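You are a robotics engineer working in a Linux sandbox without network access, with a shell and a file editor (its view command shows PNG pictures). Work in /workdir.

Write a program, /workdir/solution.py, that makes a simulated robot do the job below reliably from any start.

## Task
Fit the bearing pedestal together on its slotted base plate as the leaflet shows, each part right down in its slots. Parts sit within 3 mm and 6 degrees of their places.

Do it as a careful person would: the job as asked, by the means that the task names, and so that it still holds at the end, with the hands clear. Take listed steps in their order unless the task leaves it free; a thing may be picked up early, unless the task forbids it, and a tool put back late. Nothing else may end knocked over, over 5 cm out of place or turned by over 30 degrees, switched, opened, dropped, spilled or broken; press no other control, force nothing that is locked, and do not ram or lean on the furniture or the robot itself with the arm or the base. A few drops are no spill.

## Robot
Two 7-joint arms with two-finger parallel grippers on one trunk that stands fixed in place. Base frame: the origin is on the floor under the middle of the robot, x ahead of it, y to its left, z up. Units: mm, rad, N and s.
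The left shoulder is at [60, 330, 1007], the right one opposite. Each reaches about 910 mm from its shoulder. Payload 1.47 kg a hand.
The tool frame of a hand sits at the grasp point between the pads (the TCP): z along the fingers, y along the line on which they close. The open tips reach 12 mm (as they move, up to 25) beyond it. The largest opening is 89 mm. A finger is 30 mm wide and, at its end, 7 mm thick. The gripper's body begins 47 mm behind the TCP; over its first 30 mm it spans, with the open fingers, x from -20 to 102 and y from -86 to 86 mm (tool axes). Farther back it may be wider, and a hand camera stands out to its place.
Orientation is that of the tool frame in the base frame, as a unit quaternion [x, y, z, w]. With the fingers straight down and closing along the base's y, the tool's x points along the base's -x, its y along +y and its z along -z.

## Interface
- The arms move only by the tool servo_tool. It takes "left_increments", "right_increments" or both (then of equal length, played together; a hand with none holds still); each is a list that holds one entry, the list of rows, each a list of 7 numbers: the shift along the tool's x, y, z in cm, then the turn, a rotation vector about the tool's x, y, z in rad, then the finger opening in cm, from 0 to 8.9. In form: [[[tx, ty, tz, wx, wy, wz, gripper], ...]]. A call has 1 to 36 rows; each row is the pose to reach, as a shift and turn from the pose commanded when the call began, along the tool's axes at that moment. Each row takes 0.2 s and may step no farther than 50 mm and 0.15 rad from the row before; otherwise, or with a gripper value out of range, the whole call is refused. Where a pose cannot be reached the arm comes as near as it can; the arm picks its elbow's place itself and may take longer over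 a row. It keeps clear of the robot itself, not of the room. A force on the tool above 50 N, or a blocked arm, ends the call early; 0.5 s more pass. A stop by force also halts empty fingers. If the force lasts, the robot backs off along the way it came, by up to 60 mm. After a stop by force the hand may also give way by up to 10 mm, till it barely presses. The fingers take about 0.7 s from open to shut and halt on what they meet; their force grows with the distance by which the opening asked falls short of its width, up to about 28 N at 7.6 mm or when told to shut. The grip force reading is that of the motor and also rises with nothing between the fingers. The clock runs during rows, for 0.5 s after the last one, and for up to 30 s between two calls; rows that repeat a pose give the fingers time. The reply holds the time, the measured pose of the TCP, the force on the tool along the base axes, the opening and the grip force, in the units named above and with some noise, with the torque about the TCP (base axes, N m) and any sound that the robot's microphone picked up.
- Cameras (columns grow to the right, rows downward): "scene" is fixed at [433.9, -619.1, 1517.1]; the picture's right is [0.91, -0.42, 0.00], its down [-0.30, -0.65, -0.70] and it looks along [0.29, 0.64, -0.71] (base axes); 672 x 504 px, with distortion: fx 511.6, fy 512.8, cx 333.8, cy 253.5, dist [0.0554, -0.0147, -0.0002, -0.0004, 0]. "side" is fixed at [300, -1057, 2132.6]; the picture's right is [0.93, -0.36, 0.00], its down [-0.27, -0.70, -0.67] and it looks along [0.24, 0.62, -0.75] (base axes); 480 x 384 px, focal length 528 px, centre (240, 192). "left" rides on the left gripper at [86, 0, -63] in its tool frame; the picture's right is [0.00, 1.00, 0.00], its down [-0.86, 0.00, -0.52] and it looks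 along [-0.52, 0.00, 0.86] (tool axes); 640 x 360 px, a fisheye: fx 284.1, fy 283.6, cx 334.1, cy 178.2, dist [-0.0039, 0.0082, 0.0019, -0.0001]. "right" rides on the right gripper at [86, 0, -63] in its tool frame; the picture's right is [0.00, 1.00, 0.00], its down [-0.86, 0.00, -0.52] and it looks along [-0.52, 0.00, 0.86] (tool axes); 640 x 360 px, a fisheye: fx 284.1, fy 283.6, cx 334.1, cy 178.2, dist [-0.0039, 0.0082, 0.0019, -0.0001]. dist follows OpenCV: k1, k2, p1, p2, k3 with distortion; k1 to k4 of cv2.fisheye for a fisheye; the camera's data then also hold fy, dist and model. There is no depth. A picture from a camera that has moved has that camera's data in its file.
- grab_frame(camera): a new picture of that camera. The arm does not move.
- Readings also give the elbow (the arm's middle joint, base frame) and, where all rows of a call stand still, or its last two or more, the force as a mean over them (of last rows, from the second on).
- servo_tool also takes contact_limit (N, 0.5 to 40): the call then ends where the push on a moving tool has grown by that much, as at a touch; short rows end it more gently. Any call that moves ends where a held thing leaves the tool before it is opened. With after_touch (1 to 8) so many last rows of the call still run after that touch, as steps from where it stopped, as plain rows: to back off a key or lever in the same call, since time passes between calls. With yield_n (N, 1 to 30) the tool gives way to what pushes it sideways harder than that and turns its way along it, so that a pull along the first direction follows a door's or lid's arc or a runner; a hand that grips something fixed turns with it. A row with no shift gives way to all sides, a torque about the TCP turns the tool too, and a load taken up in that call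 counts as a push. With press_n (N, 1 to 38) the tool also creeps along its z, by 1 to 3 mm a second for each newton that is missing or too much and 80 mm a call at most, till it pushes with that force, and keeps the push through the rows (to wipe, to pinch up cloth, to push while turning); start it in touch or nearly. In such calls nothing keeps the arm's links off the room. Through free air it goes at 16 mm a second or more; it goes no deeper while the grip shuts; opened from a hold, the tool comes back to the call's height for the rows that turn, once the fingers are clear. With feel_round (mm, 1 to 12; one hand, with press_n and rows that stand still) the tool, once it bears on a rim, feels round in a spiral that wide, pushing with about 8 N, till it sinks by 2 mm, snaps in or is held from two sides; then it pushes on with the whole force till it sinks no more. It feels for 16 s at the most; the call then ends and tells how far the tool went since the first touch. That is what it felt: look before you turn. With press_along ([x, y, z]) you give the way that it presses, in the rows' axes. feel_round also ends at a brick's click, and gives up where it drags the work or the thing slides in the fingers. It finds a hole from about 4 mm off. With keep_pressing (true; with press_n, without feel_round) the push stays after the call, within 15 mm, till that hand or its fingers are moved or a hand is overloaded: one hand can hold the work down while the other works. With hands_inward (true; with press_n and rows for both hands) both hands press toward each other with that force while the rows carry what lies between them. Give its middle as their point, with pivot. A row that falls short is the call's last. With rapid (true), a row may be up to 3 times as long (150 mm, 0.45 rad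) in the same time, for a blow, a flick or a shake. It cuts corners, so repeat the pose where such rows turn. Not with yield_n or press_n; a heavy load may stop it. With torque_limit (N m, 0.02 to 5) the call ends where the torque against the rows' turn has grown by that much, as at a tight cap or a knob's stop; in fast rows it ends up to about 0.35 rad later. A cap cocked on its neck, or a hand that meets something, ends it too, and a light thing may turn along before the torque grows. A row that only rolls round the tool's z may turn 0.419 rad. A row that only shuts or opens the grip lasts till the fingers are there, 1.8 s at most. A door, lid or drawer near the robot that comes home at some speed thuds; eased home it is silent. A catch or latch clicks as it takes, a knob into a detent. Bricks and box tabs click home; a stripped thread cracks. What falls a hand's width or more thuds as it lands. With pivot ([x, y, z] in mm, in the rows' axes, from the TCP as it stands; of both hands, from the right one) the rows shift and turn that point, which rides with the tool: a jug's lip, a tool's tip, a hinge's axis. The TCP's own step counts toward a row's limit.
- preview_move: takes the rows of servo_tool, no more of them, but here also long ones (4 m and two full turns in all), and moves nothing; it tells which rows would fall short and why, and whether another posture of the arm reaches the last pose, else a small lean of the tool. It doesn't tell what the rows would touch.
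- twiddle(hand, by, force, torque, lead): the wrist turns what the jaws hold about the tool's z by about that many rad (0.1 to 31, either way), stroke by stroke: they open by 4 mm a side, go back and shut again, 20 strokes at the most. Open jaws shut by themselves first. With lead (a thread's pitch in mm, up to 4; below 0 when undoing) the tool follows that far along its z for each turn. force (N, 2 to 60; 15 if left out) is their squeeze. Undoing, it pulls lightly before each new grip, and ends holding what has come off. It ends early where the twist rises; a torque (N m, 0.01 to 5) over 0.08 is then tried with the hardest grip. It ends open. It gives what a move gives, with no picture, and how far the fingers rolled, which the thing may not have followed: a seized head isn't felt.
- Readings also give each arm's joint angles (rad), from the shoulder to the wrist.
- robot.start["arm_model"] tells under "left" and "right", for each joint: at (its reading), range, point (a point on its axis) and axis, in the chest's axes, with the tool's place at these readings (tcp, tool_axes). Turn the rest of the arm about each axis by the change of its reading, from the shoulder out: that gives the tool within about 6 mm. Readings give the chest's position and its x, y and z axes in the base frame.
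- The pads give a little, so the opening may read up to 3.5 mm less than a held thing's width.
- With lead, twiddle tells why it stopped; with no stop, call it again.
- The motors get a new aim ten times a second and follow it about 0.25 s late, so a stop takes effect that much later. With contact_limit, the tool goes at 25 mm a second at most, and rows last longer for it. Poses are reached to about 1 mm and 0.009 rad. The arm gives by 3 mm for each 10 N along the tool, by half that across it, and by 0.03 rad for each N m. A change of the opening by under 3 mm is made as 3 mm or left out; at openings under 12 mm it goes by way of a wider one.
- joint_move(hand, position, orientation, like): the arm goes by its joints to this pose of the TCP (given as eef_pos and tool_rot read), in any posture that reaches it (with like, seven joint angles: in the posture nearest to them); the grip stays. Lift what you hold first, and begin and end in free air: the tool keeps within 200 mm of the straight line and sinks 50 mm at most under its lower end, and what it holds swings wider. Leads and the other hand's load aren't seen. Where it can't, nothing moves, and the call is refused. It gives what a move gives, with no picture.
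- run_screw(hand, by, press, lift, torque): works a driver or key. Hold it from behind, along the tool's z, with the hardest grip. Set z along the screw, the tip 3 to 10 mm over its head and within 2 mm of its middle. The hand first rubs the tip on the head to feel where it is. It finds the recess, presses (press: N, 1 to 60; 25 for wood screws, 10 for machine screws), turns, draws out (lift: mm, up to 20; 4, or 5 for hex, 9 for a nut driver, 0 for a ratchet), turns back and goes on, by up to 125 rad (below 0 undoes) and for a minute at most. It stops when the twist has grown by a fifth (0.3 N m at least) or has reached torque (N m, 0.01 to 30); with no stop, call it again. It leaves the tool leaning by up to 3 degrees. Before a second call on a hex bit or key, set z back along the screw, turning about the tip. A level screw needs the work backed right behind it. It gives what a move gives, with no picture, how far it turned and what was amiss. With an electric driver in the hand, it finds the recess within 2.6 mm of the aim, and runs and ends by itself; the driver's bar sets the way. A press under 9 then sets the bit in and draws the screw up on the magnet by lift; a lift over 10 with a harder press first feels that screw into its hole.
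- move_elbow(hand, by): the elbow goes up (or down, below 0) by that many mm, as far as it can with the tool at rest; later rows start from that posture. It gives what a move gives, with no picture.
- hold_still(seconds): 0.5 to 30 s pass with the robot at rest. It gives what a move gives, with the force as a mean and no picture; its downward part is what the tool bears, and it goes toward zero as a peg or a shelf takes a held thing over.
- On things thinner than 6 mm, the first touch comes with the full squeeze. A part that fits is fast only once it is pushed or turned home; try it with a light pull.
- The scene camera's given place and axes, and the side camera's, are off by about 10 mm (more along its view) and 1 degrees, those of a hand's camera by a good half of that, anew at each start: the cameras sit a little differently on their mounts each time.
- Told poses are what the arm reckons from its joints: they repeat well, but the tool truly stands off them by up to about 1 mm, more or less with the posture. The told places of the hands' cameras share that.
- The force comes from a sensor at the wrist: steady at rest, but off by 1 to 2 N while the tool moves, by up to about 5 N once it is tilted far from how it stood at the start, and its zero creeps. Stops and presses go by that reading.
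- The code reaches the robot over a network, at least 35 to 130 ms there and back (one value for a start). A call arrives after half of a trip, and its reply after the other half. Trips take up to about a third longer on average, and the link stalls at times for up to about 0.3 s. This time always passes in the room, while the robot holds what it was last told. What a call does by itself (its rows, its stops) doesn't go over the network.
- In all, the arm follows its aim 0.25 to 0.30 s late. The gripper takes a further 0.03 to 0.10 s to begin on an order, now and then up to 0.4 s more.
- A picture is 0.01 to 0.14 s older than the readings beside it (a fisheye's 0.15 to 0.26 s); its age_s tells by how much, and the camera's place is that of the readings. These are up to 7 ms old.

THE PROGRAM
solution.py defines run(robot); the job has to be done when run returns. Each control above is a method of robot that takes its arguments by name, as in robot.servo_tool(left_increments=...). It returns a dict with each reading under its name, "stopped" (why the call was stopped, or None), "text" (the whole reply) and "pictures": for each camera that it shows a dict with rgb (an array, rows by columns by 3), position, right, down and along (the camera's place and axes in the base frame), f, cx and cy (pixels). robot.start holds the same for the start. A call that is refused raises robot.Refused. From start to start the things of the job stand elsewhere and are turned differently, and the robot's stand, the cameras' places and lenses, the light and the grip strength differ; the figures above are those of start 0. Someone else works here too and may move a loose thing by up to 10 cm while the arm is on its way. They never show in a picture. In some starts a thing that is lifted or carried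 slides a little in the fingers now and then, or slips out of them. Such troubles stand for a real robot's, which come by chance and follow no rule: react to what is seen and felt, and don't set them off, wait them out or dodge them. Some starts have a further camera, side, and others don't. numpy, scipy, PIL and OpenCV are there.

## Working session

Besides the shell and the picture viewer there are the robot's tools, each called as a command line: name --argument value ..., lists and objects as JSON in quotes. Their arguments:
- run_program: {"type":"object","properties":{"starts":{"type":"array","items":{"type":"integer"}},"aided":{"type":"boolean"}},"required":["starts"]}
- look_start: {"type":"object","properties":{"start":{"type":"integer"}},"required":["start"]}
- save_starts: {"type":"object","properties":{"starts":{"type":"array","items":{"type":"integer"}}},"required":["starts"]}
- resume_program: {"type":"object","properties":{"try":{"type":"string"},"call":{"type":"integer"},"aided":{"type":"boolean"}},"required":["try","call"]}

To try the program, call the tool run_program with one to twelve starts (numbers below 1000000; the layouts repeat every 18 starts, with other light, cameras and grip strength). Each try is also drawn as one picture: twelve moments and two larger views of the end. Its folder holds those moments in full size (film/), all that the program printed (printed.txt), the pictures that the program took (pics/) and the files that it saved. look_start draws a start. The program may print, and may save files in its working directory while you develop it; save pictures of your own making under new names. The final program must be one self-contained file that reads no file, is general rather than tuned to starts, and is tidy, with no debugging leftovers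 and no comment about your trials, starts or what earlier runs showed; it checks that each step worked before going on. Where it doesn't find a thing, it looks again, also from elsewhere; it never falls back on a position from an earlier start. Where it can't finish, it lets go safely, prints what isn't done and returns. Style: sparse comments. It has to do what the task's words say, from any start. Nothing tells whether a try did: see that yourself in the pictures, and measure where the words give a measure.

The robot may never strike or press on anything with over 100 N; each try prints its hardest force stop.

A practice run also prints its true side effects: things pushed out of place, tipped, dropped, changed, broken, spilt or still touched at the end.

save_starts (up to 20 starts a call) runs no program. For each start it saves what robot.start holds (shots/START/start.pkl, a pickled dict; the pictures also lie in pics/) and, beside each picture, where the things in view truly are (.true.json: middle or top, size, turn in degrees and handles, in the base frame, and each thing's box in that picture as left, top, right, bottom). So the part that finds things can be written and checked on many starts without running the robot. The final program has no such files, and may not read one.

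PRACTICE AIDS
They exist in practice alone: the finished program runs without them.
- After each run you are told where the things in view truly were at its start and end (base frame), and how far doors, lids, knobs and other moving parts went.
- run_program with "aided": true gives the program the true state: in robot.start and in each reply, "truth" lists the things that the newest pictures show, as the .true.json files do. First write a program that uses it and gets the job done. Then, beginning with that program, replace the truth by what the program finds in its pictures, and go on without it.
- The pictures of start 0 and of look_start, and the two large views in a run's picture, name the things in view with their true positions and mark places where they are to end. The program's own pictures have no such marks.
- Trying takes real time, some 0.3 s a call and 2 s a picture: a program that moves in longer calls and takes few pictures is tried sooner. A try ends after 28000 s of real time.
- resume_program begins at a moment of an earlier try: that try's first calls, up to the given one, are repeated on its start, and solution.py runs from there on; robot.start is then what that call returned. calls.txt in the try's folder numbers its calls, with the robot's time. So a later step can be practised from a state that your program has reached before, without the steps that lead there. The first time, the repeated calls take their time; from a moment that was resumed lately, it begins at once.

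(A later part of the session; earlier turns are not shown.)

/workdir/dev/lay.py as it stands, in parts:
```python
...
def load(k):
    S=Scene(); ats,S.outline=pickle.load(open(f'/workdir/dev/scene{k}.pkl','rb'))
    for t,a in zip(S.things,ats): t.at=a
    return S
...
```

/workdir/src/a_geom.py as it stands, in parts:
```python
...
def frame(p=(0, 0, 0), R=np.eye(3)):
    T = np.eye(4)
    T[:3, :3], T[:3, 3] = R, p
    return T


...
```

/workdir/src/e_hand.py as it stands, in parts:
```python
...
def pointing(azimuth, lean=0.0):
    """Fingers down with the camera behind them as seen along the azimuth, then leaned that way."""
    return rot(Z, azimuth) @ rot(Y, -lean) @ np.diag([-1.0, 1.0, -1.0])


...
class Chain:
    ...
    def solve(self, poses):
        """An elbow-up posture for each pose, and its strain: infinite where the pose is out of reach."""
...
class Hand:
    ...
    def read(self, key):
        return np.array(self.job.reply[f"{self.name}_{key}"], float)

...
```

View /workdir/pics/lay.png

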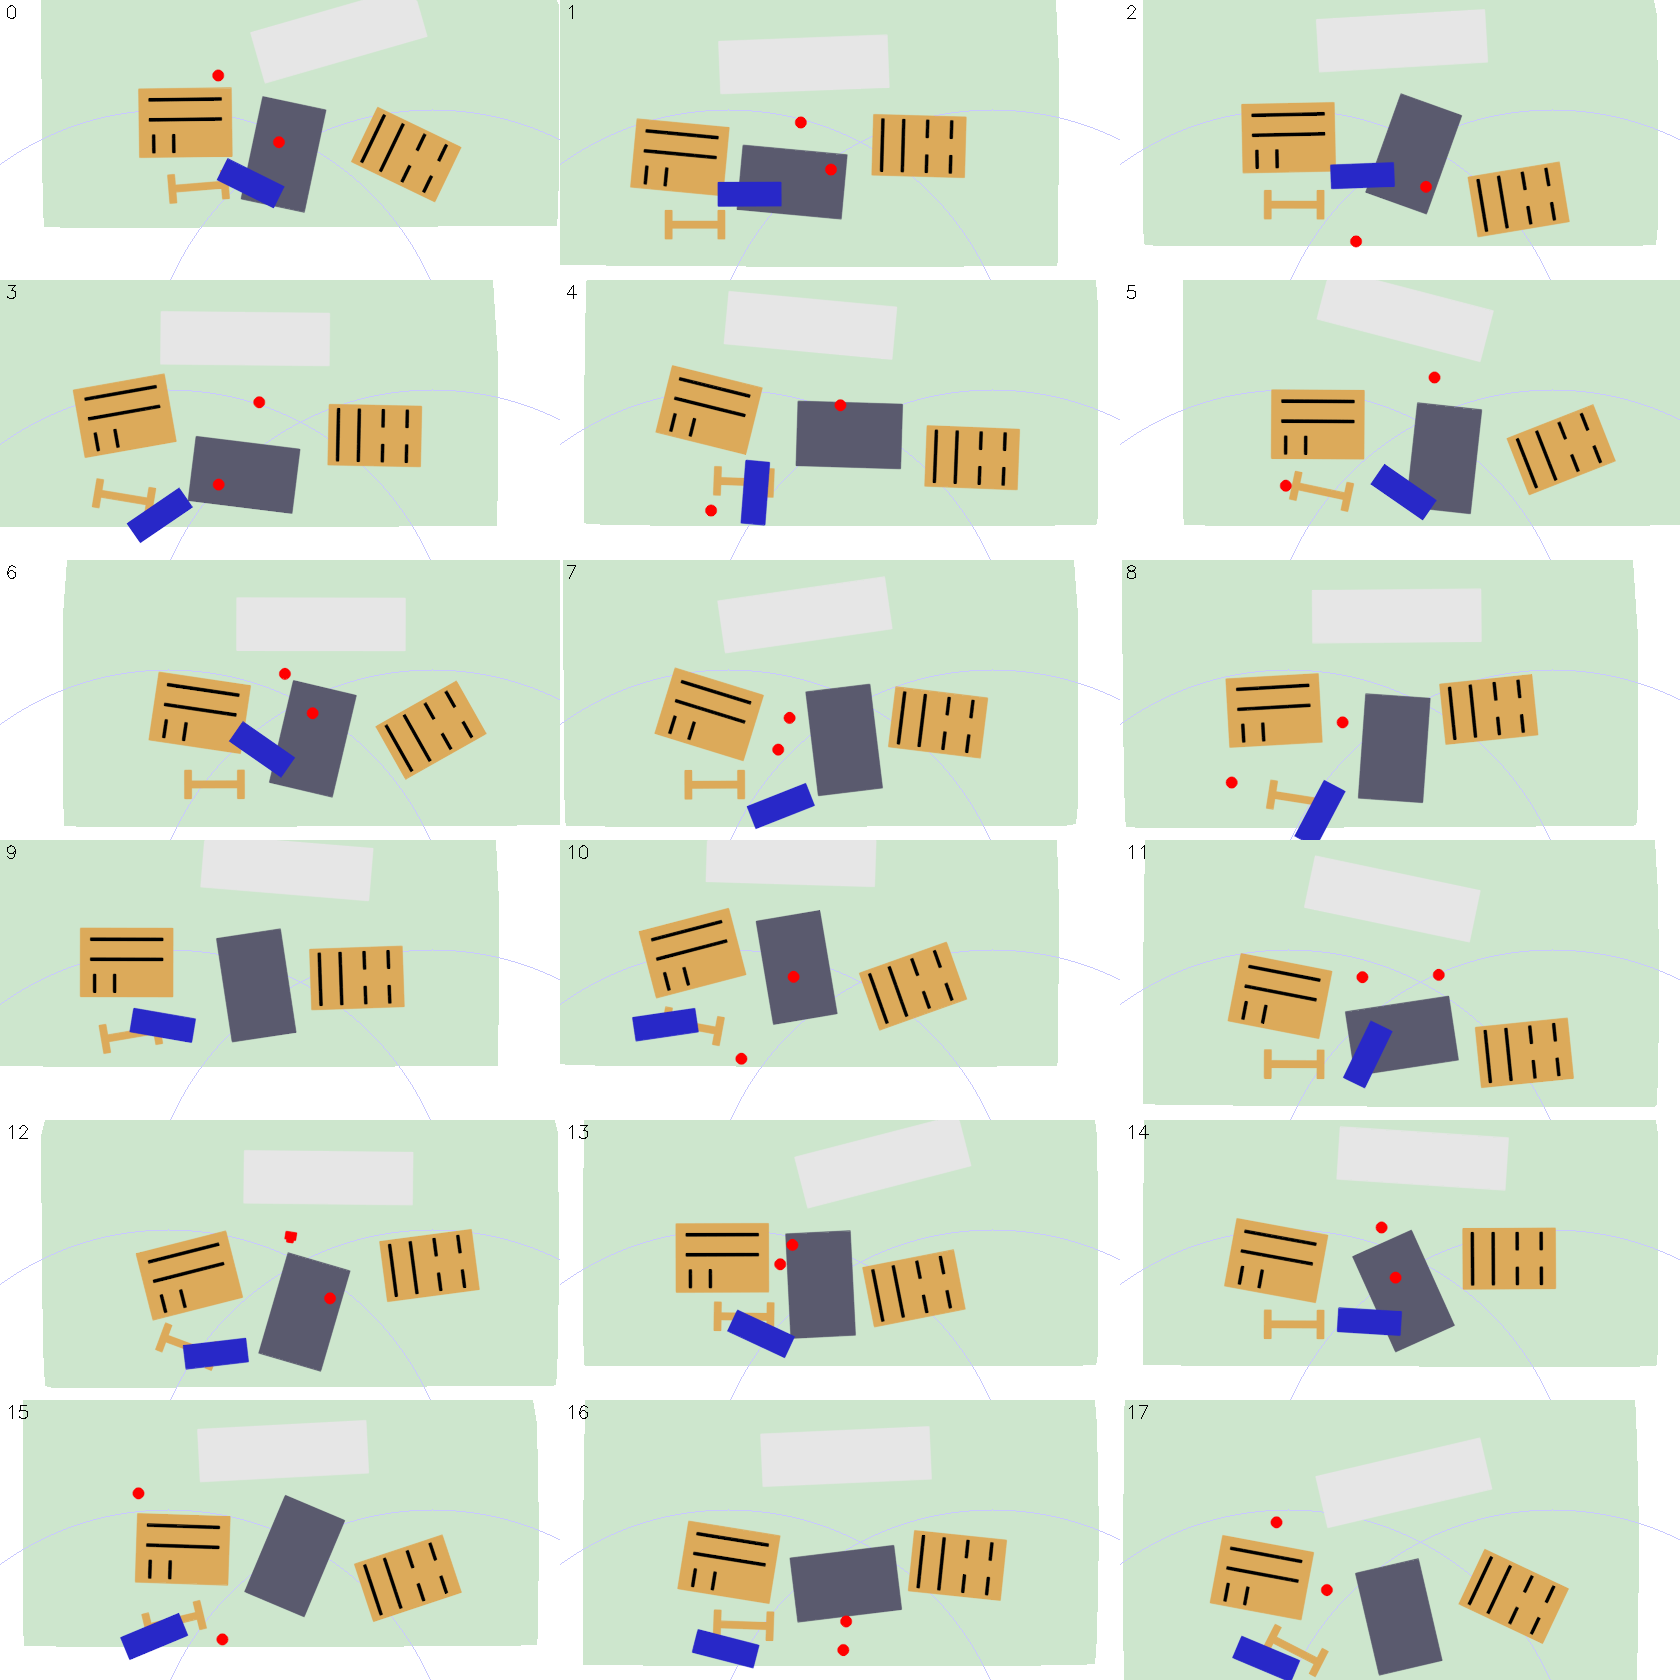

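```bash
cd /workdir; cat > dev/r1.py <<'EOF'
exec(open('/workdir/dev/d0.py').read()); exec(open('/workdir/src/e_hand.py').read())
st=pickle.load(open('shots/0/start.pkl','rb')); c=Chain(st,'left')
print(c.points.round(),c.low,c.high)
for z in(770,820,890,960):
  for lean,az in((0,0),(0,1.57),(.3,0),(-.3,np.pi),(-.7,np.pi),(.4,1.57),(-1.,np.pi)):
    P=np.array([frame((60+r*np.cos(-.4),330+r*np.sin(-.4),z),pointing(az-.4,lean)) for r in np.arange(600,950,2.)])
    t=time.time(); q,s=c.solve(P); t=time.time()-t
    out=P[:,:3,3]-247*P[:,:3,2]-c.points[0]; al=(out*P[:,:3,2]).sum(1); pr=np.hypot(al,np.sqrt((out**2).sum(1)-al**2)-76)
    f=lambda m:(int(600+2*np.flatnonzero(m).max()),round(pr[np.flatnonzero(m).max()])) if m.any() else None
    print(z,lean,round(az,1),f(np.isfinite(s)),f(s<1),f(s<.3),round(t,2))
EOF
python dev/r1.py; python - <<'EOF'
import pickle,glob
for k in (9,12):
    out,truth=pickle.load(open(glob.glob(f'/workdir/runs/00[78]_start{k}/views.pkl')[0],'rb'))
    print([t for t in truth if 'boss' in t['name']])
EOF
```

```text
[[  60.  330. 1007.]
 [  60.  330. 1007.]
 [  92.  352. 1297.]
 [ 133.  384. 1290.]
 [ 410.  597. 1264.]
 [ 410.  597. 1264.]
 [ 470.  643. 1167.]] [-3.05433 -2.02458 -3.05433 -0.05236 -3.05433 -1.65806 -3.05433] [3.05433 2.05949 3.05433 3.15905 3.05433 3.10669 3.05433]
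770 0 0 (692, 616) (602, 526) None 0.05
770 0 1.6 (720, 644) (714, 638) (704, 628) 0.04
770 0.3 0 (772, 627) (722, 577) None 0.06
770 -0.3 3.1 (790, 645) (784, 639) (772, 627) 0.04
770 -0.7 3.1 (854, 644) (848, 638) (836, 626) 0.06
770 0.4 1.6 (714, 645) (708, 639) (696, 627) 0.04
770 -1.0 3.1 (872, 645) (856, 630) None 0.07
820 0 0 (688, 615) None None 0.05
820 0 1.6 (718, 645) (712, 639) (700, 627) 0.04
820 0.3 0 (770, 625) (712, 567) None 0.07
820 -0.3 3.1 (790, 645) (784, 639) (772, 627) 0.04
820 -0.7 3.1 (860, 645) (854, 639) (842, 627) 0.06
820 0.4 1.6 (712, 644) (706, 638) (694, 626) 0.04
820 -1.0 3.1 (882, 644) (872, 634) None 0.08
890 0 0 (674, 612) None None 0.05
890 0 1.6 (708, 645) (700, 637) (690, 628) 0.04
890 0.3 0 (762, 624) None None 0.06
890 -0.3 3.1 (782, 644) (776, 638) (766, 628) 0.04
890 -0.7 3.1 (862, 645) (854, 637) (844, 627) 0.05
890 0.4 1.6 (704, 645) (696, 637) (686, 627) 0.04
890 -1.0 3.1 (892, 645) (884, 637) None 0.08
960 0 0 (646, 604) None None 0.05
960 0 1.6 (688, 644) (682, 638) (670, 627) 0.04
960 0.3 0 (742, 619) None None 0.06
960 -0.3 3.1 (768, 644) (762, 639) (750, 627) 0.04
960 -0.7 3.1 (854, 644) (848, 638) (838, 628) 0.04
960 0.4 1.6 (688, 645) (680, 638) (668, 626) 0.04
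960 -1.0 3.1 (892, 644) (886, 638) (870, 622) 0.07
[{'name': 'round boss', 'centre': [608.0, 206.0, 752.0], 'size': [26.0, 26.0, 25.0], 'yaw': 6.0, 'tilt': 90, 'foot_top_z': [735.0, 769.0]}, {'name': 'round boss', 'centre': [870.0, 475.0, 752.0], 'size': [26.0, 26.0, 25.0], 'yaw': 169.0, 'tilt': 0, 'foot_top_z': [740.0, 765.0]}]
[{'name': 'round boss', 'centre': [604.0, -75.0, 760.0], 'size': [26.0, 26.0, 25.0], 'yaw': 84.0, 'tilt': 0, 'foot_top_z': [748.0, 773.0]}, {'name': 'round boss', 'centre': [758.0, 22.0, 752.0], 'size': [26.0, 26.0, 25.0], 'yaw': 81.0, 'tilt': 90, 'foot_top_z': [735.0, 769.0]}]
```

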